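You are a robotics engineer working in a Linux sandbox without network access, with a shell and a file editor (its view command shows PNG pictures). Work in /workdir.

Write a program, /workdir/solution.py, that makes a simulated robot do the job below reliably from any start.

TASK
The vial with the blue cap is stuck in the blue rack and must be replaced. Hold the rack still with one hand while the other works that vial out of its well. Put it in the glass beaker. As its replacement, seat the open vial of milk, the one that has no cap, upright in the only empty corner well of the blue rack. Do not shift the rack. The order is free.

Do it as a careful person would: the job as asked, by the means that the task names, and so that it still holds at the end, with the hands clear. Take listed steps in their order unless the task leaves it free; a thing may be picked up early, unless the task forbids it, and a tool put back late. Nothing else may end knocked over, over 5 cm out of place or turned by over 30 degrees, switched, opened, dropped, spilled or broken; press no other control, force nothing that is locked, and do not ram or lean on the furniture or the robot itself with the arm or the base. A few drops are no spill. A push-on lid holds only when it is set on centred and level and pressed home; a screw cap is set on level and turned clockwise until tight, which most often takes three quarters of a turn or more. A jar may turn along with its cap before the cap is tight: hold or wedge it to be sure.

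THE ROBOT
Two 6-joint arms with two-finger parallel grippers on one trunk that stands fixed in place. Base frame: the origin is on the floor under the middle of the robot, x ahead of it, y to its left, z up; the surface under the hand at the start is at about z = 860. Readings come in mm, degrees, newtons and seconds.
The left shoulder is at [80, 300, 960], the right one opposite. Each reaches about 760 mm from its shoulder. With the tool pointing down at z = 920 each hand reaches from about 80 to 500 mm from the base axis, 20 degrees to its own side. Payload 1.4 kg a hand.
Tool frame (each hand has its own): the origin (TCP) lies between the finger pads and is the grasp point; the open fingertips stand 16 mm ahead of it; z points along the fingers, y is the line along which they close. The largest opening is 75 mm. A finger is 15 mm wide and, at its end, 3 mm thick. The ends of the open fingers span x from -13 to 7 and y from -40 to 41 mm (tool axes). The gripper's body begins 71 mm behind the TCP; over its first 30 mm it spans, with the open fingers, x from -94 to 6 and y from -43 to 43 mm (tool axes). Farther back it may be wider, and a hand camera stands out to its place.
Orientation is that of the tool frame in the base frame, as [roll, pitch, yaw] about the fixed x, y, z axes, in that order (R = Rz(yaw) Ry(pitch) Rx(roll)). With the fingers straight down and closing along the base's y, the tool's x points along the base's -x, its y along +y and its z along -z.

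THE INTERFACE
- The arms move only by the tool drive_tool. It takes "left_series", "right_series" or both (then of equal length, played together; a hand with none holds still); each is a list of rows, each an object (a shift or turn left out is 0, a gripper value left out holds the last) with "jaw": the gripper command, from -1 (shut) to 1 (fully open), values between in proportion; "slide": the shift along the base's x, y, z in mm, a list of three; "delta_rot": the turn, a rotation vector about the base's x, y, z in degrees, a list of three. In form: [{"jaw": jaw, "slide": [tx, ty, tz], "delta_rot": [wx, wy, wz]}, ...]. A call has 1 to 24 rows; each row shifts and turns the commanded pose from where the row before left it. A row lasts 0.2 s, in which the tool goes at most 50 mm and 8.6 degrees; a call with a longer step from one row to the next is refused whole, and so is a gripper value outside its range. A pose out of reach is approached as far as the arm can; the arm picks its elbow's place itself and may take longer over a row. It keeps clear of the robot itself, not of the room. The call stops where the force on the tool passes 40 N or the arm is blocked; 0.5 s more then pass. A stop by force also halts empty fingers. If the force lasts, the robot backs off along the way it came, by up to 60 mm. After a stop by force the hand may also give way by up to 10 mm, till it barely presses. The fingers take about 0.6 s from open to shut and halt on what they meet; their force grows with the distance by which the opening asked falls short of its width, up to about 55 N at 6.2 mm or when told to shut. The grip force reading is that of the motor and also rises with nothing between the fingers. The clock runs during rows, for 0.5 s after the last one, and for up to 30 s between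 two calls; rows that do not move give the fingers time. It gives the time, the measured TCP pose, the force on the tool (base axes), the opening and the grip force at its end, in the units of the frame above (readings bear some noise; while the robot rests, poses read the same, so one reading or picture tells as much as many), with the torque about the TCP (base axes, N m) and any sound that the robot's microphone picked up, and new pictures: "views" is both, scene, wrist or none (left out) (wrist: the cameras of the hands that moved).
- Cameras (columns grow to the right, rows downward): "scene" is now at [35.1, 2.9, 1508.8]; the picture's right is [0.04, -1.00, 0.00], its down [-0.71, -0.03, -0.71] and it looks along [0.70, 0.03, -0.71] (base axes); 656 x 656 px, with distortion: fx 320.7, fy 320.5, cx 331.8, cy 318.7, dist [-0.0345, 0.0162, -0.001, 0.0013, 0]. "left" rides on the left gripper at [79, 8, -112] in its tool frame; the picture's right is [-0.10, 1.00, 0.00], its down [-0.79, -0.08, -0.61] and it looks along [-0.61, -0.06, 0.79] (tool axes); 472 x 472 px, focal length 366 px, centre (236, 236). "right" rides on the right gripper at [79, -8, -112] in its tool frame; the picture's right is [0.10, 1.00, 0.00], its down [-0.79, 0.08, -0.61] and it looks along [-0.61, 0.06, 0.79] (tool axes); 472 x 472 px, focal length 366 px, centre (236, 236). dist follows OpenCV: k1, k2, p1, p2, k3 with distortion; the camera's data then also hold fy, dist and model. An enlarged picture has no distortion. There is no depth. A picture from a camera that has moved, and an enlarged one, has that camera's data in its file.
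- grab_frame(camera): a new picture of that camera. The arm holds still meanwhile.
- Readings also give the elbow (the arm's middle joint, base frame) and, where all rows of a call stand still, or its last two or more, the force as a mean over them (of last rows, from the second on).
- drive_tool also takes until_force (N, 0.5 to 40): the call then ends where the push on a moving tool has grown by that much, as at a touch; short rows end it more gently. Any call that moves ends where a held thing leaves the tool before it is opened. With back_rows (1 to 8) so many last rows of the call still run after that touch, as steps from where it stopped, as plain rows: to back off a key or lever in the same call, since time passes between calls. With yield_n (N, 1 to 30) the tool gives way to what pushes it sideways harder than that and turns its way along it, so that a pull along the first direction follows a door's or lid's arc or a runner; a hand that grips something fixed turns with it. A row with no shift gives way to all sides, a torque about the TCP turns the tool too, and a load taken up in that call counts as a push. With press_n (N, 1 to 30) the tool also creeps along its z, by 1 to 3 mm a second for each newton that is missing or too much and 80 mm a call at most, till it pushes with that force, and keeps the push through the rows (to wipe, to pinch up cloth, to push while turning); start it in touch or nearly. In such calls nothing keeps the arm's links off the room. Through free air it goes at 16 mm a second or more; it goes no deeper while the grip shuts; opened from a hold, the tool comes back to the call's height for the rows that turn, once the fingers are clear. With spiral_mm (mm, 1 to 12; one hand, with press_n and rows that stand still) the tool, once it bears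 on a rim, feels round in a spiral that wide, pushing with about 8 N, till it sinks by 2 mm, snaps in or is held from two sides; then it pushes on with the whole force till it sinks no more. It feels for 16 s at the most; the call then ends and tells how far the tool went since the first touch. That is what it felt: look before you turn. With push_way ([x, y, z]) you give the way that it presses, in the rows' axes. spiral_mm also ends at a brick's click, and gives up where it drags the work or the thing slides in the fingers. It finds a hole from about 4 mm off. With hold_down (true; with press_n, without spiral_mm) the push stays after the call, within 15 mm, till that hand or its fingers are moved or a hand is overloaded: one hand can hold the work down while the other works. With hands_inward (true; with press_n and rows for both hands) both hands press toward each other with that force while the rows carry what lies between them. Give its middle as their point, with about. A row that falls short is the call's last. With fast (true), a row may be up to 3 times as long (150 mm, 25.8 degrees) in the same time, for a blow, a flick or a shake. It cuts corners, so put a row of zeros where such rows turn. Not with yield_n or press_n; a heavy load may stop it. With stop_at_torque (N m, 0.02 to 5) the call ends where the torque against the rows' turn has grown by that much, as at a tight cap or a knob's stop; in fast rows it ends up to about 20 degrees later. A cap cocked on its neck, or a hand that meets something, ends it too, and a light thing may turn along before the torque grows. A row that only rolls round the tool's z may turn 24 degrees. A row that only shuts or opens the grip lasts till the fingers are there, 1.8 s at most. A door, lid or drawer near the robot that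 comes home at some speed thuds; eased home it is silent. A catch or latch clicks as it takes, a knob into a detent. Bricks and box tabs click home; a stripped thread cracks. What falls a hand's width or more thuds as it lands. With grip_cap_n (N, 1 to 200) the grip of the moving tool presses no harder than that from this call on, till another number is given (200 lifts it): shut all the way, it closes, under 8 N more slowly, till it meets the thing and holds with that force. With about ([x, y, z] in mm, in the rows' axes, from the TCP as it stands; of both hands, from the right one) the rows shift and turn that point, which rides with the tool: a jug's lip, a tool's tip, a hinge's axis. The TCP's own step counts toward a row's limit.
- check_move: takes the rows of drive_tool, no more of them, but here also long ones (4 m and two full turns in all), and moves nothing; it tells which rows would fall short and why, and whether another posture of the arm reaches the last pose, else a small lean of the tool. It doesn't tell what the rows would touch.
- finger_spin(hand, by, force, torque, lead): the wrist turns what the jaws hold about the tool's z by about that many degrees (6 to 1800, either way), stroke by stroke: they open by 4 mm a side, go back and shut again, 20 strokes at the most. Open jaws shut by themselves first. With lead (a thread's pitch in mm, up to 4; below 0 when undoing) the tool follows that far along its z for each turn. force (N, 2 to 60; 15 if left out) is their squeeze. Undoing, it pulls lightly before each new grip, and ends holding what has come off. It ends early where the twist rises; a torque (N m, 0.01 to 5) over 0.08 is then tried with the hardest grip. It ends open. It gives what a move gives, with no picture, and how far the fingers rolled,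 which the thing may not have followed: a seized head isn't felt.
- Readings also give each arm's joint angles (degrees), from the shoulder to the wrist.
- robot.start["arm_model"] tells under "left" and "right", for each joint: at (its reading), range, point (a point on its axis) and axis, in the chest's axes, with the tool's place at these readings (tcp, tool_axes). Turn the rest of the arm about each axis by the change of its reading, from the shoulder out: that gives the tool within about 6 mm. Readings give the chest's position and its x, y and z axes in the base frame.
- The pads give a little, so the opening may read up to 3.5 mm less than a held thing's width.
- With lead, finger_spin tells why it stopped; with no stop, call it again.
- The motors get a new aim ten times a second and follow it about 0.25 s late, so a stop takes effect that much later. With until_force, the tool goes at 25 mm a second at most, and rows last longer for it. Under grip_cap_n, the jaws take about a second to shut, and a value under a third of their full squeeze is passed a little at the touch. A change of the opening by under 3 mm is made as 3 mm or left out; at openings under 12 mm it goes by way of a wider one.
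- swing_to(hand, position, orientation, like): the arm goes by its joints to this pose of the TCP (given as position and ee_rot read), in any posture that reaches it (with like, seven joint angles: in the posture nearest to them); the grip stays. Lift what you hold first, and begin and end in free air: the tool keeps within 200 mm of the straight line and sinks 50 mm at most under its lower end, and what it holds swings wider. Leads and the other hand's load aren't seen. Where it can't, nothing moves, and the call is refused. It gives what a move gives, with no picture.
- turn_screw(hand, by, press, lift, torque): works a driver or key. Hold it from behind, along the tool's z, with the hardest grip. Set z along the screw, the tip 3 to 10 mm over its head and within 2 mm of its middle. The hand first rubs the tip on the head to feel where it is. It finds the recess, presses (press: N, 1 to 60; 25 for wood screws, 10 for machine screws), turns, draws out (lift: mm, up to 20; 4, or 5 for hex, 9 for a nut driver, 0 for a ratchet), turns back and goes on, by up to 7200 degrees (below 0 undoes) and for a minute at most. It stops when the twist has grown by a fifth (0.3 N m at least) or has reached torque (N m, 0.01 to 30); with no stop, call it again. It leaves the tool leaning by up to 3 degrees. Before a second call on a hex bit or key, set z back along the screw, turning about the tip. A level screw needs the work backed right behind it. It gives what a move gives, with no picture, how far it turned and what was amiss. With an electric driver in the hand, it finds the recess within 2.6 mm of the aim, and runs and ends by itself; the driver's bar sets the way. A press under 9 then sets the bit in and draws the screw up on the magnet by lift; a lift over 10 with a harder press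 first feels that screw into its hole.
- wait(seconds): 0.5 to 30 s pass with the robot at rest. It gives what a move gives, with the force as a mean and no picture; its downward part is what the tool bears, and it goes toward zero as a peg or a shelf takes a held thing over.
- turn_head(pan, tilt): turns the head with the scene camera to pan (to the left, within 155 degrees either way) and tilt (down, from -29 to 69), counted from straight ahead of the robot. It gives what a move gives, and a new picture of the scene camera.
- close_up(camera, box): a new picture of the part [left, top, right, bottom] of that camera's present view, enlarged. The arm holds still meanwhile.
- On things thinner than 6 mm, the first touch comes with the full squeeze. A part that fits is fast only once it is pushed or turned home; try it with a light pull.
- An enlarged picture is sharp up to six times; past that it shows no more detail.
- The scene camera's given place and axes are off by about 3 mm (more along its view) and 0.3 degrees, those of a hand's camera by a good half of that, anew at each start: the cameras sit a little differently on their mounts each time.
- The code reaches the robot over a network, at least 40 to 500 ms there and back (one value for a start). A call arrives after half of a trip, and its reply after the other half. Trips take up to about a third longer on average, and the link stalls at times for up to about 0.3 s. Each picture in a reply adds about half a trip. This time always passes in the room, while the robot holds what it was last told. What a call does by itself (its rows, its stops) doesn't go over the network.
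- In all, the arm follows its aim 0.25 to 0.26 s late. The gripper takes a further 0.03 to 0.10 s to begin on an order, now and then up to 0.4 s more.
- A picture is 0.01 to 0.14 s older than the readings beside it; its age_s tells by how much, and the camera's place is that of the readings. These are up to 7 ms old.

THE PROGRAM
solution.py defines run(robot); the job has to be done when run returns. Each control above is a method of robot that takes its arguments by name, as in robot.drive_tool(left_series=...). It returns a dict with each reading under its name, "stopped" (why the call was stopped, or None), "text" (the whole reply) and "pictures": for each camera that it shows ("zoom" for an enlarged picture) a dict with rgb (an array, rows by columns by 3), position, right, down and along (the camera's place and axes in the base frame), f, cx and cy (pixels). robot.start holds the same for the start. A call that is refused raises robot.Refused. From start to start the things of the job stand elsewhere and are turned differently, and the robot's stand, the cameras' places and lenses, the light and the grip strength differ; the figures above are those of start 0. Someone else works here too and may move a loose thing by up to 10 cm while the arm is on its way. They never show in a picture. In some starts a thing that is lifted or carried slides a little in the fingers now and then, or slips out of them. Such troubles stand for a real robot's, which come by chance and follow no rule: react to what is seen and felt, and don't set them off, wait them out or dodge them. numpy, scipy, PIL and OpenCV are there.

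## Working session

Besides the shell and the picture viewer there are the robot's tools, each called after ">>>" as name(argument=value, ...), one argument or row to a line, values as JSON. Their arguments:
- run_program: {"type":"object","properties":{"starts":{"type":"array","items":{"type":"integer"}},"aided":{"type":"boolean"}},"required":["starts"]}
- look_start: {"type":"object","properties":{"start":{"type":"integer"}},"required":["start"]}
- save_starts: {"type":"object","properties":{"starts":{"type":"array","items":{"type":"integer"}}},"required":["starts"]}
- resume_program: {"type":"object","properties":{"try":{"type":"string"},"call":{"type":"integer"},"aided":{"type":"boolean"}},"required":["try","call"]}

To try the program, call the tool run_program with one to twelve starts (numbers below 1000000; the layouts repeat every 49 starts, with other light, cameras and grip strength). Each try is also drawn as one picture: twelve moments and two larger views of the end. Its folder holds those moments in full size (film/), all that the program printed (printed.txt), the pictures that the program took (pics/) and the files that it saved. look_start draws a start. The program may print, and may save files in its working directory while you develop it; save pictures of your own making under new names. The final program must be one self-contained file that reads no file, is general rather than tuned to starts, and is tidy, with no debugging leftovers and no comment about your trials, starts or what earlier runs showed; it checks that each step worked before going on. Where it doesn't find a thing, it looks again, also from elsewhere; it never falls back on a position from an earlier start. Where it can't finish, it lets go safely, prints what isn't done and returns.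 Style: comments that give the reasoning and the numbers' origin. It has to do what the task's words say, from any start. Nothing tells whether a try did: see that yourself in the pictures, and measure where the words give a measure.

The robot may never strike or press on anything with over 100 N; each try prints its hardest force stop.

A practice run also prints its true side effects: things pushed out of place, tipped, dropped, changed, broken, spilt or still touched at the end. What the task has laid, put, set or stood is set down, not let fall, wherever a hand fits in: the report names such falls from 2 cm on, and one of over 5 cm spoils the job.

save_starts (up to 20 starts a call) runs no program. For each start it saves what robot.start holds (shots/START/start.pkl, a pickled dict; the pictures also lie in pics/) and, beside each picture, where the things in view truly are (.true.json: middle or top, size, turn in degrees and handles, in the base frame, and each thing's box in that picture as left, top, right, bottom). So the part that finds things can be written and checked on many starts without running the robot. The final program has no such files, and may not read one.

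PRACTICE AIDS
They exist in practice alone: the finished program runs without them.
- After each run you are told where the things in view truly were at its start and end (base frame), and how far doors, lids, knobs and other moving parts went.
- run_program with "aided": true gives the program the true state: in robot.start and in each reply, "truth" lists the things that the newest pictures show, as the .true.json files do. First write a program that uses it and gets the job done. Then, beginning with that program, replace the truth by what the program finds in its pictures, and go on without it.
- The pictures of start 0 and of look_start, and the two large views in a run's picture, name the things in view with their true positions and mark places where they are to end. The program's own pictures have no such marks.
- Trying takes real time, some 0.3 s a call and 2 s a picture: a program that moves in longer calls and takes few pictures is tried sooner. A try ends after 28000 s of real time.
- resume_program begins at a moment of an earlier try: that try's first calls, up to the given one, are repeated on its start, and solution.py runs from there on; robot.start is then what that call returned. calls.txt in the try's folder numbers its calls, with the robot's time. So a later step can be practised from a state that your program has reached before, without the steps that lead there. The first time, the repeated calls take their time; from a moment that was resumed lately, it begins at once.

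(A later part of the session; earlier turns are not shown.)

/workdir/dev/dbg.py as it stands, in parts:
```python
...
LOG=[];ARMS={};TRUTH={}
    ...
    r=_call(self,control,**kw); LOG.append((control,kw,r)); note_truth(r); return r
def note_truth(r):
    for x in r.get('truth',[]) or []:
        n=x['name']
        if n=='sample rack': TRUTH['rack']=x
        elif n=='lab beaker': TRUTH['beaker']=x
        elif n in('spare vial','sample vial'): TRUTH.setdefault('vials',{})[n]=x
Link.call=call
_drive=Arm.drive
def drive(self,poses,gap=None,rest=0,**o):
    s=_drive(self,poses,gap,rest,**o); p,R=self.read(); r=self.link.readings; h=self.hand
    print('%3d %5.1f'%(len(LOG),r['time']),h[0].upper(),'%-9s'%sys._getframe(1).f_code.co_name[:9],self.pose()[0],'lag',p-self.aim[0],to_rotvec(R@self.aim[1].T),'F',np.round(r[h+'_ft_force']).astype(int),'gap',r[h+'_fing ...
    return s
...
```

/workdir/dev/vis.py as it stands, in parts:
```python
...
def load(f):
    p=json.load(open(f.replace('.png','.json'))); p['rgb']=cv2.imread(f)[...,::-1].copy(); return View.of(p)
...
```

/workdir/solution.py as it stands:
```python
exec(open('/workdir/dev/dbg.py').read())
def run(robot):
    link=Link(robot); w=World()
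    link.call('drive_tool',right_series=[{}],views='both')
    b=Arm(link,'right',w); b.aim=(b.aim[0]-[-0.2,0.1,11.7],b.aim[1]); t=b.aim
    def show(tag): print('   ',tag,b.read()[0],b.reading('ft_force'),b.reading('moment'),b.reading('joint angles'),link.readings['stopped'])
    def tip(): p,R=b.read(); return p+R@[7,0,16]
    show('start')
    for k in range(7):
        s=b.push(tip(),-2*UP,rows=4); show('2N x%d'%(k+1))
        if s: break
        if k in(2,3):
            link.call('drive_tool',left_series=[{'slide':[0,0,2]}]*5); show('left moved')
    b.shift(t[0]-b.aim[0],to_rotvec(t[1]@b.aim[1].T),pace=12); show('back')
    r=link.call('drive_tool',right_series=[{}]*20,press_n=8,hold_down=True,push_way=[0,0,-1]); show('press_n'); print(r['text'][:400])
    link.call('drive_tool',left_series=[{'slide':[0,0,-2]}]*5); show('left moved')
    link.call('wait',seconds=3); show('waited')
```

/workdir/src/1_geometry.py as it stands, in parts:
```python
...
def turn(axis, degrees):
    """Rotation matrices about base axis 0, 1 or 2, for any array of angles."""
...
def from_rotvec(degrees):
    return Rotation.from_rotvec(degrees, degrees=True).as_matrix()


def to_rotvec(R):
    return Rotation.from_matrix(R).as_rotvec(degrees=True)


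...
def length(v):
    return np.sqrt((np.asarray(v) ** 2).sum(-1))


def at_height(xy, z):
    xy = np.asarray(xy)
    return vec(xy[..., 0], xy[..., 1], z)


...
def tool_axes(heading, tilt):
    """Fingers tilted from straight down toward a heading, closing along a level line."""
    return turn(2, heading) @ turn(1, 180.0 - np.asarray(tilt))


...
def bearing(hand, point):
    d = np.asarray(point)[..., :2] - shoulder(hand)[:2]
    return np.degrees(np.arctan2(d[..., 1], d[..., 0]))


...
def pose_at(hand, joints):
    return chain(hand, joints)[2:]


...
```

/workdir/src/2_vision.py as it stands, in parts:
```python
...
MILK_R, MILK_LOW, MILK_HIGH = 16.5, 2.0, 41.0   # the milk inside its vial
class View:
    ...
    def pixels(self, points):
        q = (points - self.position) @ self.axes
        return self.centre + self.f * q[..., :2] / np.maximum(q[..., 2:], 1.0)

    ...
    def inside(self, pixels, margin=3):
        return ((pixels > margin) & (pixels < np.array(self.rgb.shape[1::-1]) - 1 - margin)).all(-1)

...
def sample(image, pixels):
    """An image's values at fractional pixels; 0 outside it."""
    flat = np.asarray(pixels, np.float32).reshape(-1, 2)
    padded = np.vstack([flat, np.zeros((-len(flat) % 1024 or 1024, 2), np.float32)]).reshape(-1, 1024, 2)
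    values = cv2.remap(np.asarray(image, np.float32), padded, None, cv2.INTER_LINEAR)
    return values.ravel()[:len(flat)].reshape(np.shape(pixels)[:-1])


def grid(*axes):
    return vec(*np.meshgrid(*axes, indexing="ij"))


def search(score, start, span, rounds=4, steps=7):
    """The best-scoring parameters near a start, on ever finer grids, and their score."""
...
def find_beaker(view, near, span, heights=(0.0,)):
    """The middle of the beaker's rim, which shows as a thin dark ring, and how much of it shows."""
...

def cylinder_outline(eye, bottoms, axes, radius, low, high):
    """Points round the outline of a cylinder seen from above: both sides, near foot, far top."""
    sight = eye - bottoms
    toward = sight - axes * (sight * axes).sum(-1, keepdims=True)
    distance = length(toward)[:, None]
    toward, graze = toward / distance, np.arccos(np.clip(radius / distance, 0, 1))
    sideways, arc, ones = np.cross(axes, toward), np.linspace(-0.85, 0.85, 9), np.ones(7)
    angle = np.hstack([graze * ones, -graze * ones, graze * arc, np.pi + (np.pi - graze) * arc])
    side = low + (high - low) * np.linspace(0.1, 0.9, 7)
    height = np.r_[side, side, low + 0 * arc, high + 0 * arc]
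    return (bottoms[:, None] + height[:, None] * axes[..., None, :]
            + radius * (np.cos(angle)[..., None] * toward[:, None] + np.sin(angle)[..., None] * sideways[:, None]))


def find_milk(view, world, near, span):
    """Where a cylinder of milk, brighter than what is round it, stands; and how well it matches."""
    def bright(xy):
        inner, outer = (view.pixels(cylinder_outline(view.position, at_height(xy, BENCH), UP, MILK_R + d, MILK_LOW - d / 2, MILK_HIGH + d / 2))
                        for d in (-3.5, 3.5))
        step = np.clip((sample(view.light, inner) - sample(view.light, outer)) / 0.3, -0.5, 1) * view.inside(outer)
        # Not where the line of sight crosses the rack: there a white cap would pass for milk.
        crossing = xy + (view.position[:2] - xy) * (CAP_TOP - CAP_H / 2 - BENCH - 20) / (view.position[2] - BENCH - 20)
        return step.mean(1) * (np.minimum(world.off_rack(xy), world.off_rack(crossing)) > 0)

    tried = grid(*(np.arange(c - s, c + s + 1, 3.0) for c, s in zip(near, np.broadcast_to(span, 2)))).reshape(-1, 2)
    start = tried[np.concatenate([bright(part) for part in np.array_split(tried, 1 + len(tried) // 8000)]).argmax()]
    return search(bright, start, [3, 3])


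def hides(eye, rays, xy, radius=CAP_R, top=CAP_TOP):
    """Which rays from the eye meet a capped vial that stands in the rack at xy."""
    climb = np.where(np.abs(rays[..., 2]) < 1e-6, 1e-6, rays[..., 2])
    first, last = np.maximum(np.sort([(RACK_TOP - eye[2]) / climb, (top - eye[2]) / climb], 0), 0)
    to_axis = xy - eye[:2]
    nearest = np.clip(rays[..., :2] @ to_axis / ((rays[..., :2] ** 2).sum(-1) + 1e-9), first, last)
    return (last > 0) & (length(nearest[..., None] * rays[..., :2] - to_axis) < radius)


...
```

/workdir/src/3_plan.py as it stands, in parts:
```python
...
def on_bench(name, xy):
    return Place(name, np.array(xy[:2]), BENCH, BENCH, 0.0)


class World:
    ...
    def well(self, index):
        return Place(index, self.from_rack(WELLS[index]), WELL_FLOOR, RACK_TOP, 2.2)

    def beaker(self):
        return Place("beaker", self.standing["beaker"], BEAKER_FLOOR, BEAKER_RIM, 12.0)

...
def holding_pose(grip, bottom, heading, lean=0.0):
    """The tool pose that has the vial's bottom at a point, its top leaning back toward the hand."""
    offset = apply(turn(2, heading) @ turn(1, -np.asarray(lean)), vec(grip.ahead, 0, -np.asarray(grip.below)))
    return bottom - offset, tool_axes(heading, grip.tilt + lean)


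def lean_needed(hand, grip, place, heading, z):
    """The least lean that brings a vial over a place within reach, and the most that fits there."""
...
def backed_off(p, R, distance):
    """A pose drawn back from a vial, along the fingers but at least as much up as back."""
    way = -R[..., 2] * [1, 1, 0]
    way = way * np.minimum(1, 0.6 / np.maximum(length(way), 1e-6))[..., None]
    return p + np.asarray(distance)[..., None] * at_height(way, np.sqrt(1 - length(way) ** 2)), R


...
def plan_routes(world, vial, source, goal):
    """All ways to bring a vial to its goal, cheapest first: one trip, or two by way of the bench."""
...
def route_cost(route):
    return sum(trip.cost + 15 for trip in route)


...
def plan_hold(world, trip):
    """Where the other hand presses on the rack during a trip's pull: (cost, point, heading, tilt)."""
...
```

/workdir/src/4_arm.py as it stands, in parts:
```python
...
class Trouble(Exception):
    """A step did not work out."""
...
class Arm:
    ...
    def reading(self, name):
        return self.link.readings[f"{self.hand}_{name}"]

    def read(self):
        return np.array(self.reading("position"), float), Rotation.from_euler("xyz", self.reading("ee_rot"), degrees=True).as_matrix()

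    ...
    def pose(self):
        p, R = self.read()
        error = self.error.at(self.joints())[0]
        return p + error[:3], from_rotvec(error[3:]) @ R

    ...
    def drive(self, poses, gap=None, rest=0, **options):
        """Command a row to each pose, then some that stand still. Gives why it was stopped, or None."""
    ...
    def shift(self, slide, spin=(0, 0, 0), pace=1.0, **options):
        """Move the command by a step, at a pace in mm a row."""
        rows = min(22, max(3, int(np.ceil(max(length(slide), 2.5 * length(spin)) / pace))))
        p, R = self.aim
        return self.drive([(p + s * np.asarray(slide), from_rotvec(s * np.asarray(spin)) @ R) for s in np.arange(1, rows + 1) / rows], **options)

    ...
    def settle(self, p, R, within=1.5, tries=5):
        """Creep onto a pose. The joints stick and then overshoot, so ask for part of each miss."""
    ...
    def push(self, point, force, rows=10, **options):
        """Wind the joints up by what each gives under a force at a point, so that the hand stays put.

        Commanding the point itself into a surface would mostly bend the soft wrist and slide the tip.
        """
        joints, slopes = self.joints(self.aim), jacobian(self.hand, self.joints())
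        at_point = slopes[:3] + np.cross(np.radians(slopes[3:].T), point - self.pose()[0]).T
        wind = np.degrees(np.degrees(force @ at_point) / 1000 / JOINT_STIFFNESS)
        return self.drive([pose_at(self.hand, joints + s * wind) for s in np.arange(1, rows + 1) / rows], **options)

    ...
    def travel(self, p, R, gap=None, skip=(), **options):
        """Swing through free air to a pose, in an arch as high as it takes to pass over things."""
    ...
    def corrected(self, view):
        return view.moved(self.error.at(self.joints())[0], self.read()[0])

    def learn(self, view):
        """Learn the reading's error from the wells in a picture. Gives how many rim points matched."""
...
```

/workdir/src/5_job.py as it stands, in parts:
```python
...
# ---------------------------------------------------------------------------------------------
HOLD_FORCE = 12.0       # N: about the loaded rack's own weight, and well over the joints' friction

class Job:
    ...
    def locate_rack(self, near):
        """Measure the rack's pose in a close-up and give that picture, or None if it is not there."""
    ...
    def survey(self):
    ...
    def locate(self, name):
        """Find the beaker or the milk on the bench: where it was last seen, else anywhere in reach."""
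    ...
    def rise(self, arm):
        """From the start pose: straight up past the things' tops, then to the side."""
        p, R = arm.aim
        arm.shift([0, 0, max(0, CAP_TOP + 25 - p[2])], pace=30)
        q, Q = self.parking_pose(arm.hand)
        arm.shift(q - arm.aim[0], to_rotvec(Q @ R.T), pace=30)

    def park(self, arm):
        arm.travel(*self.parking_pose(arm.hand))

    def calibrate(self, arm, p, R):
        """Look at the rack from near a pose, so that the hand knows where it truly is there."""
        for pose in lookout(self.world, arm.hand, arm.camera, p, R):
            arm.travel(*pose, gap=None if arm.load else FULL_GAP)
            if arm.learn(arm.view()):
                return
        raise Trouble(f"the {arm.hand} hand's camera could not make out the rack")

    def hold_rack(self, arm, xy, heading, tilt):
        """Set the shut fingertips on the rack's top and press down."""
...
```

```bash
cd /workdir; python - <<'E'
s=open('src/2_vision.py').read()
a=s.index('def cylinder_outline'); b=s.index('def find_milk')
s=s[:a]+'''def cylinder_outline(eye, bottoms, axes, radius, low, high):
    """Points round a cylinder's outline: 7 on each side, 9 on the foot's arc and 9 on the top's."""
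    sight = eye - bottoms
    eye_height = (sight * axes).sum(-1, keepdims=True)
    toward = sight - axes * eye_height
    distance = length(toward)[:, None]
    toward, graze = toward / distance, np.arccos(np.clip(radius / distance, 0, 1))
    sideways, arc, ones = np.cross(axes, toward), np.linspace(-0.85, 0.85, 9), np.ones(7)
    near, far = graze * arc, np.pi + (np.pi - graze) * arc
    angle = np.hstack([graze * ones, -graze * ones, np.where(eye_height > low, near, far), np.where(eye_height > high, far, near)])
    side = low + (high - low) * np.linspace(0.1, 0.9, 7)
    height = np.r_[side, side, low + 0 * arc, high + 0 * arc]
    return (bottoms[:, None] + height[:, None] * axes[..., None, :]
            + radius * (np.cos(angle)[..., None] * toward[:, None] + np.sin(angle)[..., None] * sideways[:, None]))


def vial_match(view, vial, bottoms, axes, width):
    """How well the milk, or the blue cap, of vials at these poses lies on a picture (1: fully)."""
    radius, low, high = (MILK_R, MILK_LOW, MILK_HIGH) if vial == "milk" else (CAP_R, CAPPED_H - CAP_H, CAPPED_H)
    inner, outer = (view.pixels(cylinder_outline(view.position, bottoms, axes, radius + d, low - d, high + d)) for d in (-width, width))
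    blue = sample(view.blue, inner)
    step = sample(view.light, inner) - sample(view.light, outer)
    if vial == "milk":      # glare on the steel can be brighter than milk, but that is the exception
        match = np.tanh(np.maximum(step, -0.5 * step) / 0.3) * (1 - blue)
    else:
        match = np.tanh((np.abs(step) + blue - sample(view.blue, outer)) / 0.6) * blue
    return (match * view.inside(outer)).mean(1)


def sight_vial(view, vial, near, span):
    """Where an upright vial's bottom is, by a hand's camera, and how well it matches."""
    tried = (near + grid(*[np.arange(-span, span + 1, 3.0)] * 2, (-8, -4, 0, 4, 8))).reshape(-1, 3)
    start = tried[vial_match(view, vial, tried, UP, 3.0).argmax()]
    return search(lambda bottoms: vial_match(view, vial, bottoms, UP, 1.2), start, [4, 4, 4])


'''+s[b:]
open('src/2_vision.py','w').write(s)

s=open('src/4_arm.py').read()
s=s.replace('''        return self.drive([pose_at(self.hand, joints + s * wind)''','''        # A hand that trails its command by some 120 mm counts as blocked, and the push is dropped.
        wind *= min(1, 92 / length(pose_at(self.hand, joints + wind)[0] - self.read()[0]))
        return self.drive([pose_at(self.hand, joints + s * wind)''')
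open('src/4_arm.py','w').write(s)

s=open('src/5_job.py').read()
s=s.replace("HOLD_FORCE = 12.0       # N: about the loaded rack's own weight, and well over the joints' friction","""HOLD_FORCE = 9.0        # N on the rack: well over the joints' friction, and what the soft arm can keep up
GRIP_FORCE = {"blue": 200, "milk": 30}      # N: the hardest grip on the stuck cap, less on the open glass
WIDTH = {"blue": 2 * CAP_R, "milk": 2 * VIAL_R}""")
s=s.rstrip()+'''

    def let_go_of_rack(self, arm, touching):
        arm.shift(touching[0] - arm.aim[0], to_rotvec(touching[1] @ arm.aim[1].T), pace=12)
        arm.shift(50 * UP, pace=8)

    def over(self, arm, trip, place, heading, z):
        """The tool pose that has the vial's bottom at a height over a place, as it now sits in the hand."""
        lean = lean_needed(arm.hand, trip.grip, place, heading, z)
        R = tool_axes(heading, trip.grip.tilt + lean)
        if not arm.load:
            return holding_pose(trip.grip, at_height(place.xy, z), heading, lean)
        bottom, axis = arm.load
        wanted = tool_axes(0, trip.grip.tilt).T @ UP
        R = R @ from_rotvec(np.degrees(np.cross(axis, wanted)))
        return at_height(place.xy, z) - R @ bottom, R

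    def grasp(self, arm, vial, bottom):
        """Shut the fingers on an upright vial and note how it sits in them."""
        arm.drive([], gap=0.0, rest=3, grip_cap_n=GRIP_FORCE[vial])
        if abs(arm.reading("finger_gap") - WIDTH[vial] + 1.5) > 3.5:
            raise Trouble(f"the fingers missed the {vial} vial")
        p, R = arm.pose()
        arm.load = (bottom - p) @ R * [1, 0, 1], UP @ R * [1, 0, 1]

    def raise_to(self, arm, trip, z, pace):
        """Follow the way up out of the trip's source, from wherever the vial is now."""
        p, R = arm.pose()
        now = (p + R @ arm.load[0])[2]
        steps = np.linspace(now, z, max(3, int(abs(z - now) / pace) + 1) + 1)
        poses = [self.over(arm, trip, trip.source, trip.source_heading, h) for h in steps]
        (p0, R0), (q, Q) = poses[0], arm.aim
        return arm.drive([(q + p - p0, R @ R0.T @ Q) for p, R in poses[1:]])

    def height(self, arm):
        p, R = arm.pose()
        return (p + R @ arm.load[0])[2]

    def pull_out(self, trip, hold):
        """Work the blue vial out of its well while the other hand holds the rack down."""
        arm, holder = self.arms[trip.hand], self.arms[OTHER[trip.hand]]
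        p, R = self.over(arm, trip, trip.source, trip.source_heading, WELL_FLOOR)
        self.calibrate(arm, p, R)
        arm.travel(*backed_off(p, R, 45.0), gap=OPEN_GAP)
        arm.learn(arm.view())
        touching = self.hold_rack(holder, *hold)
        arm.settle(*backed_off(p, R, 12.0), within=4)
        arm.learn(arm.view())
        arm.settle(p + UP, R, within=2)
        self.grasp(arm, "blue", at_height(trip.source.xy, WELL_FLOOR))
        for _ in range(12):
            self.raise_to(arm, trip, min(self.height(arm) + 18, RACK_TOP + 22), 2.5)
            if self.height(arm) > RACK_TOP + 12:
                break
        self.world.contents[trip.source.name] = EMPTY
        self.let_go_of_rack(holder, touching)
        self.raise_to(arm, trip, CARRY_HEIGHT + 4, 6)
        self.park(holder)

    def pick_up(self, trip, vial):
        """Take a vial that stands on the bench."""
        arm, bottom = self.arms[trip.hand], at_height(trip.source.xy, BENCH)
        for back, span in ((65.0, 30), (22.0, 9)):
            p, R = holding_pose(trip.grip, bottom, trip.source_heading)
            if back > 50:
                arm.travel(*backed_off(p, R, back), gap=OPEN_GAP)
            else:
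                arm.settle(*backed_off(p, R, back), within=5)
            bottom, match = sight_vial(arm.corrected(arm.view()), vial, bottom, span)
            if match < 0.4:
                raise Trouble(f"the {vial} vial is not where it was")
        arm.settle(*holding_pose(trip.grip, bottom, trip.source_heading), within=2)
        self.grasp(arm, vial, bottom)
        del self.world.standing[vial]
        arm.view()
        self.raise_to(arm, trip, BENCH + 25, 3)
        self.raise_to(arm, trip, CARRY_HEIGHT + 4, 10)

    def let_go(self, arm, vial, room):
        """Open the fingers by a little room a side and draw them back off the vial."""
        arm.drive([], gap=WIDTH[vial] + 2 * room, rest=2)
        arm.load = None
        p, R = arm.pose()
        arm.shift(backed_off(p, R, 30.0)[0] - p, pace=4)
        arm.shift(backed_off(p, R, 45.0)[0] - p, pace=10)

    def stand(self, trip, vial):
        """Stand the vial on the bench for the other hand."""
        arm = self.arms[trip.hand]
        arm.travel(*self.over(arm, trip, trip.goal, trip.goal_heading, CARRY_HEIGHT + 4))
        arm.view()
        for z, within in ((BENCH + 60, 10), (BENCH + 16, 4)):
            arm.settle(*self.over(arm, trip, trip.goal, trip.goal_heading, z), within=within)
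        heights = [self.height(arm)]
        while heights[-1] > BENCH - 8 and (len(heights) < 4 or heights[-4] - heights[-1] > 3):
            arm.shift(-3 * UP)
            heights.append(self.height(arm))
        arm.view()
        arm.shift(5 * UP)
        self.let_go(arm, vial, 9)
        self.world.standing[vial] = trip.goal.xy

    def put_in_beaker(self, trip):
        arm, place = self.arms[trip.hand], trip.goal
        p, R = self.over(arm, trip, place, trip.goal_heading, CARRY_HEIGHT + 4)
        arm.travel(p - 70 * turn(2, trip.goal_heading)[:, 0], R)
        rim, match = find_beaker(arm.corrected(arm.view()), place.xy, 30, np.arange(-8, 9, 2.0))
        if match < 0.25:
            raise Trouble("the beaker is not where it was")
        place = place._replace(xy=rim[:2])
        arm.travel(*self.over(arm, trip, place, trip.goal_heading, CARRY_HEIGHT))
        for z in (BEAKER_RIM + 5, BEAKER_RIM - 30):
            arm.settle(*self.over(arm, trip, place, trip.goal_heading, z), within=5)
        rim, match = find_beaker(arm.corrected(arm.view()), place.xy, 8, rim[2] - BEAKER_RIM + np.arange(-4, 5, 2.0))
        place = place._replace(xy=rim[:2])
        floor = BEAKER_FLOOR + rim[2] - BEAKER_RIM
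        for z, within in ((floor + trip.fall + 14, 4), (floor + trip.fall, 2)):
            arm.settle(*self.over(arm, trip, place, trip.goal_heading, z), within=within)
        arm.view()
        self.let_go(arm, "blue", 2)

    def seat(self, trip):
        arm, place = self.arms[trip.hand], trip.goal
        p, R = self.over(arm, trip, place, trip.goal_heading, CARRY_HEIGHT)
        arm.travel(p - 70 * turn(2, trip.goal_heading)[:, 0], R)
        arm.learn(arm.view())
        arm.travel(p, R)
        for z, within in ((RACK_TOP + 18, 4), (RACK_TOP + 8, 1.5), (RACK_TOP + 3, 1)):
            arm.settle(*self.over(arm, trip, place, trip.goal_heading, z), within=within)
            arm.learn(arm.view())
        for z in (RACK_TOP - 4, RACK_TOP - 12):
            arm.settle(*self.over(arm, trip, place, trip.goal_heading, z), within=2, tries=3)
            arm.learn(arm.view())
        for z, within in ((WELL_FLOOR + trip.fall + 12, 4), (WELL_FLOOR + trip.fall, 2)):
            arm.settle(*self.over(arm, trip, place, trip.goal_heading, z), within=within)
        arm.view()
        self.let_go(arm, "milk", 3)
        self.world.contents[place.name] = MILK

    def work(self):
        world = self.world
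        for arm in self.arms.values():
            self.rise(arm)
        self.survey()
        self.locate("beaker")
        self.locate("milk")
        blue = world.well(int(np.argmax(world.contents == BLUE)))
        corner = world.well([k for k in CORNERS if world.contents[k] == EMPTY][0])
        routes = plan_routes(world, "blue", blue, world.beaker())
        options = [(r, plan_hold(world, r[0])) for r in [next((r for r in routes if r[0].hand == h), None) for h in SIDE] if r]
        route, hold = min(options, key=lambda o: route_cost(o[0]) + o[1][0])
        self.pull_out(route[0], hold[1:])
        if len(route) > 1:
            self.stand(route[0], "blue")
            self.park(self.arms[route[0].hand])
            self.pick_up(route[1], "blue")
        self.put_in_beaker(route[-1])
        self.park(self.arms[route[-1].hand])
        self.locate_rack(world.rack_xy)
        self.locate("beaker")
        route = plan_routes(world, "milk", on_bench("milk", self.locate("milk")), world.well(corner.name))[0]
        self.pick_up(route[0], "milk")
        if len(route) > 1:
            self.stand(route[0], "milk")
            self.park(self.arms[route[0].hand])
            self.pick_up(route[1], "milk")
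        self.seat(route[-1])
        self.park(self.arms[route[-1].hand])
        self.locate_rack(world.rack_xy)
        self.locate("beaker")


def run(robot):
    Job(robot).work()
'''
open('src/5_job.py','w').write(s)

s=open('dev/dbg.py').read()
a=s.index('def note_truth'); b=s.index('Link.call=call')
s=s[:a]+'''JOB=[];SHOTS=[]
def to_mine(c):
    w=JOB[0].world; k=TRUTH['rack']; d=(w.rack_yaw-k['yaw']+90)%180-90
    return at_height(w.rack_xy+turn(2,d*0)[:2,:2]@(np.array(c[:2])-k['centre'][:2]),c[2])
def note_truth(r):
    T=r.get('truth',[]) or []
    for x in T:
        if x['name']=='sample rack': TRUTH['rack']=x
    TRUTH['now']=T
def truths():
    if 'rack' not in TRUTH or JOB[0].world.rack_xy is None: return ''
    o=[]
    for x in TRUTH['now']:
        if x['name']=='spare vial': o.append('vial%s t%d'%(to_mine(x['centre'])-[0,0,38],x['tilt']))
        if x['name']=='lab beaker': o.append('beaker%s'%to_mine(x['centre'])[:2])
    return 'TRUE '+' '.join(o)
'''+s[b:]
s=s.replace("self.pose()[0],'lag'","self.pose()[0],('b%s'%(self.pose()[0]+self.pose()[1]@self.load[0]) if self.load else ''),'lag'")
s=s.replace("sys._getframe(1).f_code.co_name[:9]","caller()")
s+='''
def caller():
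    f=sys._getframe(2)
    while '5_job' not in f.f_code.co_filename and f.f_back: f=f.f_back
    return f.f_code.co_name[:9]
_view=Arm.view
def view(self):
    v=_view(self); c=self.corrected(v); w=self.world
    SHOTS.append(dict(n=len(LOG),who=caller(),hand=self.hand,picture=self.link.readings['pictures'][self.hand],position=c.position,axes=c.axes,pose=self.pose(),load=self.load,
        truth=[dict(x,mine=to_mine(x['centre'])) for x in TRUTH['now']] if 'rack' in TRUTH else [],rack=(w.rack_xy,w.rack_yaw,w.contents.copy()),standing=dict(w.standing)))
    print('%3d   view'%len(LOG),caller(),truths()); return v
Arm.view=view
def traced(name,fmt):
    f=globals()[name]
    def g(*a,**k):
        r=f(*a,**k); print('     ',name,fmt(a,r)); return r
    globals()[name]=g
traced('sight_vial',lambda a,r:'%s %s %.2f'%(a[1],r[0],r[1]))
traced('find_beaker',lambda a,r:'%s %.2f'%r)
traced('find_milk',lambda a,r:'%s %.2f'%r)
def fmt_route(r): return ' > '.join('%s t%d a%d b%d s%+d/%+d f%d c%d %s'%(t.hand[0].upper(),t.grip.tilt,t.grip.ahead,t.grip.below,round(t.source_heading-bearing(t.hand,t.source.xy)),round(t.goal_heading-bearing(t.hand,t.goal.xy)),t.fall,t.cost,t.goal.xy) for t in r)
traced('plan_routes',lambda a,r:fmt_route(r[0]) if r else 'NONE')
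traced('plan_hold',lambda a,r:str([None if x is None else np.round(x) for x in r]))
_init=Job.__init__
def init(self,robot): _init(self,robot); JOB[:]=[self]; note_truth(robot.start)
Job.__init__=init
_run=run
def run(robot):
    import io,contextlib,traceback
    buf=io.StringIO()
    with contextlib.redirect_stdout(buf):
        try: _run(robot)
        except Exception: traceback.print_exc(file=buf)
    open('trace.txt','w').write(buf.getvalue()); pickle.dump(SHOTS,open('shots.pkl','wb'))
    print('\\n'.join(l[:150] for l in buf.getvalue().splitlines() if not (l[:3].strip().isdigit() or l[:4]=='    ')))
'''
open('dev/dbg.py','w').write(s)
E
echo "exec(open('/workdir/dev/dbg.py').read())" > solution.py
```

```text
(no output)
```

>>> run_program(
  starts=[18,11],
  aided=true,
)

```text
start 18: the program ran to its end; ended at 18 s after 11 calls; force stops 0; side effects: none; picture: runs/015_start18/film.png
truly, at the start (base frame, mm): sample rack middle [519.0, 145.0, 903.0], turned 113.0 degrees; lab beaker middle [592.0, -164.0, 907.0], turned 69.0 degrees; spare vial middle [451.0, -327.0, 898.0], turned 170.0 degrees; tray 5 rack front left well top [518.0, 320.0, 885.0], turned 113.0 degrees; sample vial middle [392.0, 265.0, 923.0], turned -157.0 degrees; vial cap middle [392.0, 265.0, 958.0], turned -157.0 degrees; sample vial middle [410.0, 223.0, 923.0], turned -157.0 degrees; vial cap middle [410.0, 223.0, 958.0], turned -157.0 degrees; sample vial middle [428.0, 181.0, 923.0], turned -157.0 degrees; vial cap middle [428.0, 181.0, 958.0], turned -157.0 degrees; sample vial middle [447.0, 139.0, 923.0], turned -157.0 degrees; vial cap middle [447.0, 139.0, 958.0], turned -157.0 degrees; vial cap middle [573.0, 194.0, 958.0], turned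 -157.0 degrees; middle bench drawer middle [552.0, 600.0, 718.0], slid to 0.0 (shut 0.0, open 360.0); sample vial middle [465.0, 96.0, 923.0], turned -157.0 degrees; vial cap middle [465.0, 96.0, 958.0], turned -157.0 degrees
truly, at the end (base frame, mm): sample rack middle [519.0, 145.0, 903.0], turned 113.0 degrees; spare vial middle [573.0, 194.0, 923.0], turned -157.0 degrees; lab beaker middle [592.0, -164.0, 907.0], turned 69.0 degrees; spare vial middle [451.0, -327.0, 898.0], turned 170.0 degrees; tray 5 rack front left well top [518.0, 320.0, 885.0], turned 113.0 degrees; vial cap middle [428.0, 181.0, 958.0], turned -157.0 degrees; vial cap middle [573.0, 194.0, 958.0], turned -157.0 degrees; vial cap middle [410.0, 223.0, 958.0], turned -157.0 degrees; vial cap middle [447.0, 139.0, 958.0], turned -157.0 degrees; sample vial middle [428.0, 181.0, 923.0], turned -157.0 degrees; sample vial middle [410.0, 223.0, 923.0], turned -157.0 degrees; vial cap middle [392.0, 265.0, 958.0], turned -157.0 degrees; sample vial middle [447.0, 139.0, 923.0], turned -157.0 degrees; sample vial middle [392.0, 265.0, 923.0], turned -157.0 degrees; vial cap middle [465.0, 96.0, 958.0], turned -157.0 degrees; sample vial middle [465.0, 96.0, 923.0], turned -157.0 degrees
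truly, parts that move: middle bench drawer slides from 0 (shut) to 360 (open) mm: 0 at the start, 0 to 0 on the way, 0 at the end; right bay front latch turns from 0 (shut) to 90 (open) degrees: 90 at the start, 90 to 90 on the way, 90 at the end; right bench drawer slides from 0 (shut) to 360 (open) mm: 0 at the start, 0 to 0 on the way, 0 at the end
Traceback (most recent call last):
  File "<string>", line 68, in run
  File "/workdir/src/5_job.py", line 277, in run
  File "/workdir/src/5_job.py", line 255, in work
  File "/workdir/src/5_job.py", line 146, in pull_out
  File "/workdir/src/5_job.py", line 89, in calibrate
  File "<string>", line 46, in view
KeyError: 'centre'

start 11: the program ran to its end; ended at 135 s after 63 calls; force stops 0; side effects: none; picture: runs/015_start11/film.png
truly, at the start (base frame, mm): sample rack middle [526.0, 164.0, 903.0], turned -93.0 degrees; lab beaker middle [521.0, -163.0, 907.0], turned -88.0 degrees; spare vial middle [439.0, -78.0, 898.0], turned 169.0 degrees; sample vial middle [465.0, 328.0, 923.0], turned -3.0 degrees; vial cap middle [465.0, 328.0, 958.0], turned -3.0 degrees; vial cap middle [456.0, 144.0, 958.0], turned -3.0 degrees; sample vial middle [600.0, 276.0, 923.0], turned -3.0 degrees; sample vial middle [603.0, 322.0, 923.0], turned -3.0 degrees; sample vial middle [598.0, 230.0, 923.0], turned -3.0 degrees; vial cap middle [600.0, 276.0, 958.0], turned -3.0 degrees; vial cap middle [603.0, 322.0, 958.0], turned -3.0 degrees; vial cap middle [598.0, 230.0, 958.0], turned -3.0 degrees; sample vial middle [596.0, 184.0, 923.0], turned -3.0 degrees; vial cap middle [596.0, 184.0, 958.0], turned -3.0 degrees; mixer switch middle [648.0, -90.0, 896.0], turned to 0.0 degrees (shut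 0.0, open 60.0); sample vial middle [594.0, 138.0, 923.0], turned -3.0 degrees
truly, at the end (base frame, mm): sample rack middle [526.0, 164.0, 903.0], turned -93.0 degrees; lab beaker middle [521.0, -163.0, 907.0], turned -88.0 degrees; spare vial middle [439.0, -78.0, 898.0], turned 169.0 degrees; tray 5 rack front left well top [449.0, 6.0, 885.0], turned -93.0 degrees; vial cap middle [514.0, -167.0, 937.0], turned -46.0 degrees; vial cap middle [587.0, 0.0, 958.0], turned -3.0 degrees; sample vial middle [587.0, 0.0, 923.0], turned -3.0 degrees; vial cap middle [589.0, 46.0, 958.0], turned -3.0 degrees; sample vial middle [589.0, 46.0, 923.0], turned -3.0 degrees; vial cap middle [465.0, 328.0, 958.0], turned -3.0 degrees; mixer switch middle [648.0, -90.0, 896.0], turned to 0.0 degrees (shut 0.0, open 60.0); sample vial middle [465.0, 328.0, 923.0], turned -3.0 degrees; vial cap middle [592.0, 92.0, 958.0], turned -3.0 degrees; sample vial middle [592.0, 92.0, 923.0], turned -3.0 degrees; right bench drawer middle [502.0, -13.0, 718.0], slid to 0.0 (shut 0.0, open 360.0); vial cap middle [594.0, 138.0, 958.0], turned -3.0 degrees
truly, parts that move: mixer switch turns from 0 (shut) to 60 (open) degrees: 0 at the start, 0 to 0 on the way, 0 at the end; right bench drawer slides from 0 (shut) to 360 (open) mm: 0 at the start, 0 to 0 on the way, 0 at the end; right bay front latch turns from 0 (shut) to 90 (open) degrees: 90 at the start, 90 to 90 on the way, 90 at the end; count button slides from 0 (shut) to 3 (open) mm: -0 at the start, -0 to -0 on the way, -0 at the end; mixer cup slides from 0 (shut) to 4 (open) mm: -0 at the start, -0 to -0 on the way, -0 at the end
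Traceback (most recent call last):
  File "<string>", line 68, in run
  File "/workdir/src/5_job.py", line 277, in run
  File "/workdir/src/5_job.py", line 265, in work
  File "/workdir/src/5_job.py", line 172, in pick_up
  File "<string>", line 46, in view
KeyError: 'centre'
```

```bash
cd /workdir; sed -i "s/for x in TRUTH\['now'\]\] if 'rack'/for x in TRUTH['now'] if 'centre' in x] if 'rack'/" dev/dbg.py; sed -n '30,200p' runs/015_start11/trace.txt | cut -c1-170 | head -50
```

```text
 26  53.5 R pull_out  [446.5 129.  979.7]  lag [-0.9 -2.8  3.7] [-0.  -0.4  0. ] F [-7 -8 -3] gap 64.0 0 
 27  55.2 R pull_out  [448.3 130.9 975.5]  lag [ 0.6 -2.3  2.7] [ 0.  -0.5  0. ] F [ -9 -10  -4] gap 64.0 0 
 28   view pull_out TRUE vial[453.8 142.5 885. ] t0 beaker[ 518.8 -164.5] vial[436.8 -79.5 860. ] t0
 28   learn right 143 err [  3.3 -11.9 -11.9  -2.4   1.6  -0.9] change [-0.3  0.4  0.5 -0.   0.1  0. ] sd [1.5 1.3 1.9 0.3 0.3 0.3] -> [0.7 0.6 0.5]
 29  58.8 R pull_out  [449.7 135.8 969.6]  lag [ 0.6 -1.7  3. ] [-0.1 -0.3  0.1] F [-4 -5 -1] gap 64.0 0 
 30  60.3 R pull_out  [450.2 136.4 967.5]  lag [ 0.4 -2.2  3.1] [-0.2 -0.   0.2] F [2 2 1] gap 64.0 0 
 31  61.9 R grasp     [452.2 138.1 968.5]  lag [ 2.3 -0.5  4.2] [ 0.3 -0.6  0.1] F [2 1 1] gap 39.5 55 
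 32  64.4 R raise_to  [451.6 136.9 983.8] b[454.  140.5 900.4] lag [ 1.5 -1.8  1.5] [ 0.2 -0.5  0. ] F [-5 -5 -3] gap 39.5 55 
 33  66.9 R raise_to  [ 451.7  137.  1003.2] b[454.4 140.9 919.8] lag [ 1.2 -1.9  2.8] [ 0.4 -0.7  0.1] F [-6 -6 -3] gap 39.5 55 
 34  69.4 R raise_to  [ 452.8  138.  1021.7] b[455.4 141.9 938.2] lag [ 1.9 -1.   3. ] [ 0.4 -0.6  0. ] F [-5 -6 -3] gap 39.5 55 
 35  71.9 R raise_to  [ 452.   137.4 1038.1] b[454.5 141.5 954.6] lag [ 1.1 -0.9  1.2] [-0.1 -0.3  0.1] F [1 0 0] gap 39.5 54 
 36  73.6 L let_go_of [525.9 255.4 956.9]  lag [-0.7  1.8  1.3] [ 0.1 -0.2  0.2] F [2 1 2] gap 0.0 41 
 37  76.0 L let_go_of [ 526.1  254.6 1007.5]  lag [-1.3  1.1  1.9] [ 0.1 -0.6  0.2] F [-10   2  -5] gap 0.0 40 
 38  78.2 R raise_to  [ 451.7  135.  1059. ] b[455.9 141.7 975.8] lag [ 2.7 -0.2 -7.7] [-0.7  0.1 -0.2] F [10 11  6] gap 39.5 54 
 39  82.3 L park      [ 303.1  479.9 1080.2]  lag [ 3.1 -0.1  0.3] [ 0.1 -0.3 -0.5] F [2 2 3] gap 0.0 41 
 40  87.8 R put_in_be [ 447.8 -185.2 1064.3] b[ 451.1 -184.7  980.7] lag [ 0.2  1.  -4.3] [-0.5  0.6  0.3] F [7 1 4] gap 39.5 55 
 41   view put_in_be TRUE vial[ 451.8 -178.5  982. ] t2 beaker[ 518.8 -164.5] vial[436.8 -79.5 860. ] t0
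      find_beaker [ 515.3 -172.1  954.3] 0.46
 42  91.7 R put_in_be [ 510.7 -172.4 1064. ] b[ 515.5 -171.4  980.5] lag [-0.4  0.9 -0.4] [-0.1 -0.4 -0.2] F [-6 -1 -5] gap 39.5 55 
 43  93.8 R put_in_be [ 509.7 -172.6 1050.7] b[ 513.4 -171.2  967.2] lag [-1.3  1.3 -0.5] [-0.   0.2 -0. ] F [3 2 2] gap 39.5 55 
 44  95.7 R put_in_be [ 511.  -173.1 1046.1] b[ 515.  -171.7  962.6] lag [-0.7  1.3 -0.3] [ 0.   0.2 -0.1] F [1 0 0] gap 39.5 55 
 45  97.8 R put_in_be [ 511.3 -173.  1019.3] b[ 514.9 -171.8  935.8] lag [ 0.   1.4 -2.7] [ 0.   0.6 -0.1] F [3 1 2] gap 39.5 55 
 46  99.8 R put_in_be [ 510.6 -172.8 1009.2] b[ 514.  -171.6  925.7] lag [-0.4  1.8 -5.7] [ 0.   1.  -0.1] F [4 1 2] gap 39.5 55 
 47   view put_in_be TRUE vial[ 515.8 -164.5  927. ] t2 beaker[ 518.8 -164.5] vial[436.8 -79.5 860. ] t0
      find_beaker [ 509.4 -172.1  957.6] 0.49
 48 103.4 R put_in_be [ 506.7 -173.3  987.6] b[ 510.9 -172.1  904.1] lag [-0.5  1.6 -6.5] [0.  0.9 0.1] F [4 0 1] gap 39.5 55 
 49 105.5 R put_in_be [ 505.2 -174.7  981.5] b[ 509.3 -173.4  898. ] lag [-0.9  0.2 -5.7] [0.  0.9 0.1] F [2 2 1] gap 39.5 55 
 50 106.9 R put_in_be [ 504.8 -173.6  979.8] b[ 509.1 -172.3  896.3] lag [-1.2  0.4 -4.6] [0.1 0.9 0.2] F [1 1 1] gap 39.5 55 
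 51 109.0 R put_in_be [ 506.  -173.5  974.5] b[ 511.3 -172.   891.1] lag [-0.3  0.3  1.1] [0.2 0.2 0.3] F [0 0 3] gap 39.5 55 
 52 111.2 R put_in_be [ 505.  -173.4  969.8] b[ 510.3 -172.3  886.4] lag [-0.6  0.3  3.8] [ 0.1 -0.2  0.2] F [-1  1  1] gap 39.5 54 
 53 113.0 R put_in_be [ 504.8 -174.   964.5] b[ 509.6 -172.9  881. ] lag [-0.8 -0.3  2.8] [ 0.  -0.4  0.1] F [-4 -2  0] gap 39.5 56 
 54   view put_in_be TRUE vial[ 511.8 -167.5  883. ] t2 beaker[ 518.8 -164.5] vial[436.8 -79.5 860. ] t0
 55 116.0 R let_go    [ 504.9 -174.5  964.3] b[ 509.7 -173.4  880.9] lag [-0.7 -0.8  2.6] [ 0.  -0.4  0.1] F [-2 -1 -1] gap 46.5 0 
 56 118.5 R let_go    [ 490.4 -177.4  981.8]  lag [ 2.   1.1 -4. ] [-0.1  0.   0.2] F [5 1 0] gap 46.5 0 
 57 120.4 R let_go    [ 461.2 -186.1 1013.9]  lag [-1.6 -0.6 -8.1] [-0.3  0.9  0.2] F [ 0  0 -3] gap 46.5 0 
 58 124.7 R park      [ 301.  -479.  1075.3]  lag [ 1.1  1.  -4.8] [0.4 0.5 0.3] F [ 0  1 -2] gap 46.5 0 
      find_beaker [ 519.5 -165.2  955. ] 0.87
      find_milk [440.  -81.5] 1.00
      plan_routes R t42 a5 b69 s+0/+0 f14 c14 [448.5   4.3]
 62 132.9 R pick_up   [ 399.5 -104.2  984.7]  lag [-2.1 -0.7  3.2] [ 0.3 -0.2 -0.1] F [-1 -1  2] gap 64.5 0 
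Traceback (most recent call last):
  File "<string>", line 68, in run
  File "/workdir/src/5_job.py", line 277, in run
    Job(robot).work()
    ~~~~~~~~~~~~~~~^^
  File "/workdir/src/5_job.py", line 265, in work
    self.pick_up(route[0], "milk")
    ~~~~~~~~~~~~^^^^^^^^^^^^^^^^^^
  File "/workdir/src/5_job.py", line 172, in pick_up
    bottom, match = sight_vial(arm.corrected(arm.view()), vial, bottom, span)
```

>>> run_program(
  starts=[18,11],
  aided=true,
)

```text
start 18: the program ran to its end; ended at 371 s after 195 calls; force stops 0; side effects: none; picture: runs/016_start18/film.png
truly, at the start (base frame, mm): sample rack middle [519.0, 145.0, 903.0], turned 113.0 degrees; lab beaker middle [592.0, -164.0, 907.0], turned 69.0 degrees; spare vial middle [451.0, -327.0, 898.0], turned 170.0 degrees; tray 5 rack front left well top [518.0, 320.0, 885.0], turned 113.0 degrees; sample vial middle [392.0, 265.0, 923.0], turned -157.0 degrees; vial cap middle [392.0, 265.0, 958.0], turned -157.0 degrees; sample vial middle [410.0, 223.0, 923.0], turned -157.0 degrees; vial cap middle [410.0, 223.0, 958.0], turned -157.0 degrees; sample vial middle [428.0, 181.0, 923.0], turned -157.0 degrees; vial cap middle [428.0, 181.0, 958.0], turned -157.0 degrees; sample vial middle [447.0, 139.0, 923.0], turned -157.0 degrees; vial cap middle [447.0, 139.0, 958.0], turned -157.0 degrees; vial cap middle [573.0, 194.0, 958.0], turned -157.0 degrees; middle bench drawer middle [552.0, 600.0, 718.0], slid to 0.0 (shut 0.0, open 360.0); sample vial middle [465.0, 96.0, 923.0], turned -157.0 degrees; vial cap middle [465.0, 96.0, 958.0], turned -157.0 degrees
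truly, at the end (base frame, mm): sample rack middle [513.0, 145.0, 903.0], turned 116.0 degrees; lab beaker middle [591.0, -167.0, 907.0], turned 71.0 degrees; spare vial middle [505.0, 319.0, 923.0], turned -112.0 degrees; tray 5 rack front left well top [506.0, 320.0, 885.0], turned 116.0 degrees; vial cap middle [380.0, 260.0, 958.0], turned -154.0 degrees; sample vial middle [380.0, 260.0, 923.0], turned -154.0 degrees; vial cap middle [401.0, 219.0, 958.0], turned -154.0 degrees; sample vial middle [401.0, 219.0, 923.0], turned -154.0 degrees; vial cap middle [421.0, 177.0, 958.0], turned -154.0 degrees; sample vial middle [421.0, 177.0, 923.0], turned -154.0 degrees; vial cap middle [441.0, 136.0, 958.0], turned -154.0 degrees; right bay front latch middle [692.0, 475.0, 984.0], turned to 90.0 degrees (shut 0.0, open 90.0); sample vial middle [441.0, 136.0, 923.0], turned -154.0 degrees; vial cap middle [461.0, 95.0, 958.0], turned -154.0 degrees; vial cap middle [584.0, -168.0, 937.0], turned 165.0 degrees; sample vial middle [461.0, 95.0, 923.0], turned -154.0 degrees
truly, parts that move: middle bench drawer slides from 0 (shut) to 360 (open) mm: 0 at the start, 0 to 0 on the way, 0 at the end; right bay front latch turns from 0 (shut) to 90 (open) degrees: 90 at the start, 90 to 90 on the way, 90 at the end; right bench drawer slides from 0 (shut) to 360 (open) mm: 0 at the start, 0 to 0 on the way, 0 at the end; mixer switch turns from 0 (shut) to 60 (open) degrees: 0 at the start, 0 to 0 on the way, 0 at the end; mixer cup slides from 0 (shut) to 4 (open) mm: -0 at the start, -0 to -0 on the way, -0 at the end; count button slides from 0 (shut) to 3 (open) mm: -0 at the start, -0 to -0 on the way, -0 at the end

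start 11: the program ran to its end; ended at 228 s after 112 calls; force stops 0; side effects: none; picture: runs/016_start11/film.png
truly, at the start (base frame, mm): sample rack middle [526.0, 164.0, 903.0], turned -93.0 degrees; lab beaker middle [521.0, -163.0, 907.0], turned -88.0 degrees; spare vial middle [439.0, -78.0, 898.0], turned 169.0 degrees; sample vial middle [465.0, 328.0, 923.0], turned -3.0 degrees; vial cap middle [465.0, 328.0, 958.0], turned -3.0 degrees; vial cap middle [456.0, 144.0, 958.0], turned -3.0 degrees; sample vial middle [600.0, 276.0, 923.0], turned -3.0 degrees; sample vial middle [603.0, 322.0, 923.0], turned -3.0 degrees; sample vial middle [598.0, 230.0, 923.0], turned -3.0 degrees; vial cap middle [600.0, 276.0, 958.0], turned -3.0 degrees; vial cap middle [603.0, 322.0, 958.0], turned -3.0 degrees; vial cap middle [598.0, 230.0, 958.0], turned -3.0 degrees; sample vial middle [596.0, 184.0, 923.0], turned -3.0 degrees; vial cap middle [596.0, 184.0, 958.0], turned -3.0 degrees; mixer switch middle [648.0, -90.0, 896.0], turned to 0.0 degrees (shut 0.0, open 60.0); sample vial middle [594.0, 138.0, 923.0], turned -3.0 degrees
truly, at the end (base frame, mm): sample rack middle [526.0, 164.0, 903.0], turned -93.0 degrees; lab beaker middle [520.0, -162.0, 907.0], turned -87.0 degrees; spare vial middle [448.0, 7.0, 923.0], turned 176.0 degrees; vial cap middle [465.0, 328.0, 958.0], turned -3.0 degrees; sample vial middle [465.0, 328.0, 923.0], turned -3.0 degrees; vial cap middle [602.0, 322.0, 958.0], turned -3.0 degrees; right bay front latch middle [642.0, 575.0, 984.0], turned to 90.0 degrees (shut 0.0, open 90.0); sample vial middle [602.0, 322.0, 923.0], turned -3.0 degrees; vial cap middle [600.0, 276.0, 958.0],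 turned -3.0 degrees; sample vial middle [600.0, 276.0, 923.0], turned -3.0 degrees; vial cap middle [598.0, 230.0, 958.0], turned -3.0 degrees; vial cap middle [517.0, -162.0, 937.0], turned -45.0 degrees; count button middle [678.0, 395.0, 932.0], slid to -0.0 (shut 0.0, open 3.0); sample vial middle [598.0, 230.0, 923.0], turned -3.0 degrees; vial cap middle [596.0, 184.0, 958.0], turned -3.0 degrees; sample vial middle [596.0, 184.0, 923.0], turned -3.0 degrees
truly, parts that move: mixer switch turns from 0 (shut) to 60 (open) degrees: 0 at the start, 0 to 0 on the way, 0 at the end; right bench drawer slides from 0 (shut) to 360 (open) mm: 0 at the start, 0 to 0 on the way, 0 at the end; right bay front latch turns from 0 (shut) to 90 (open) degrees: 90 at the start, 90 to 90 on the way, 90 at the end; count button slides from 0 (shut) to 3 (open) mm: -0 at the start, -0 to -0 on the way, -0 at the end; mixer cup slides from 0 (shut) to 4 (open) mm: -0 at the start, -0 to -0 on the way, -0 at the end
```

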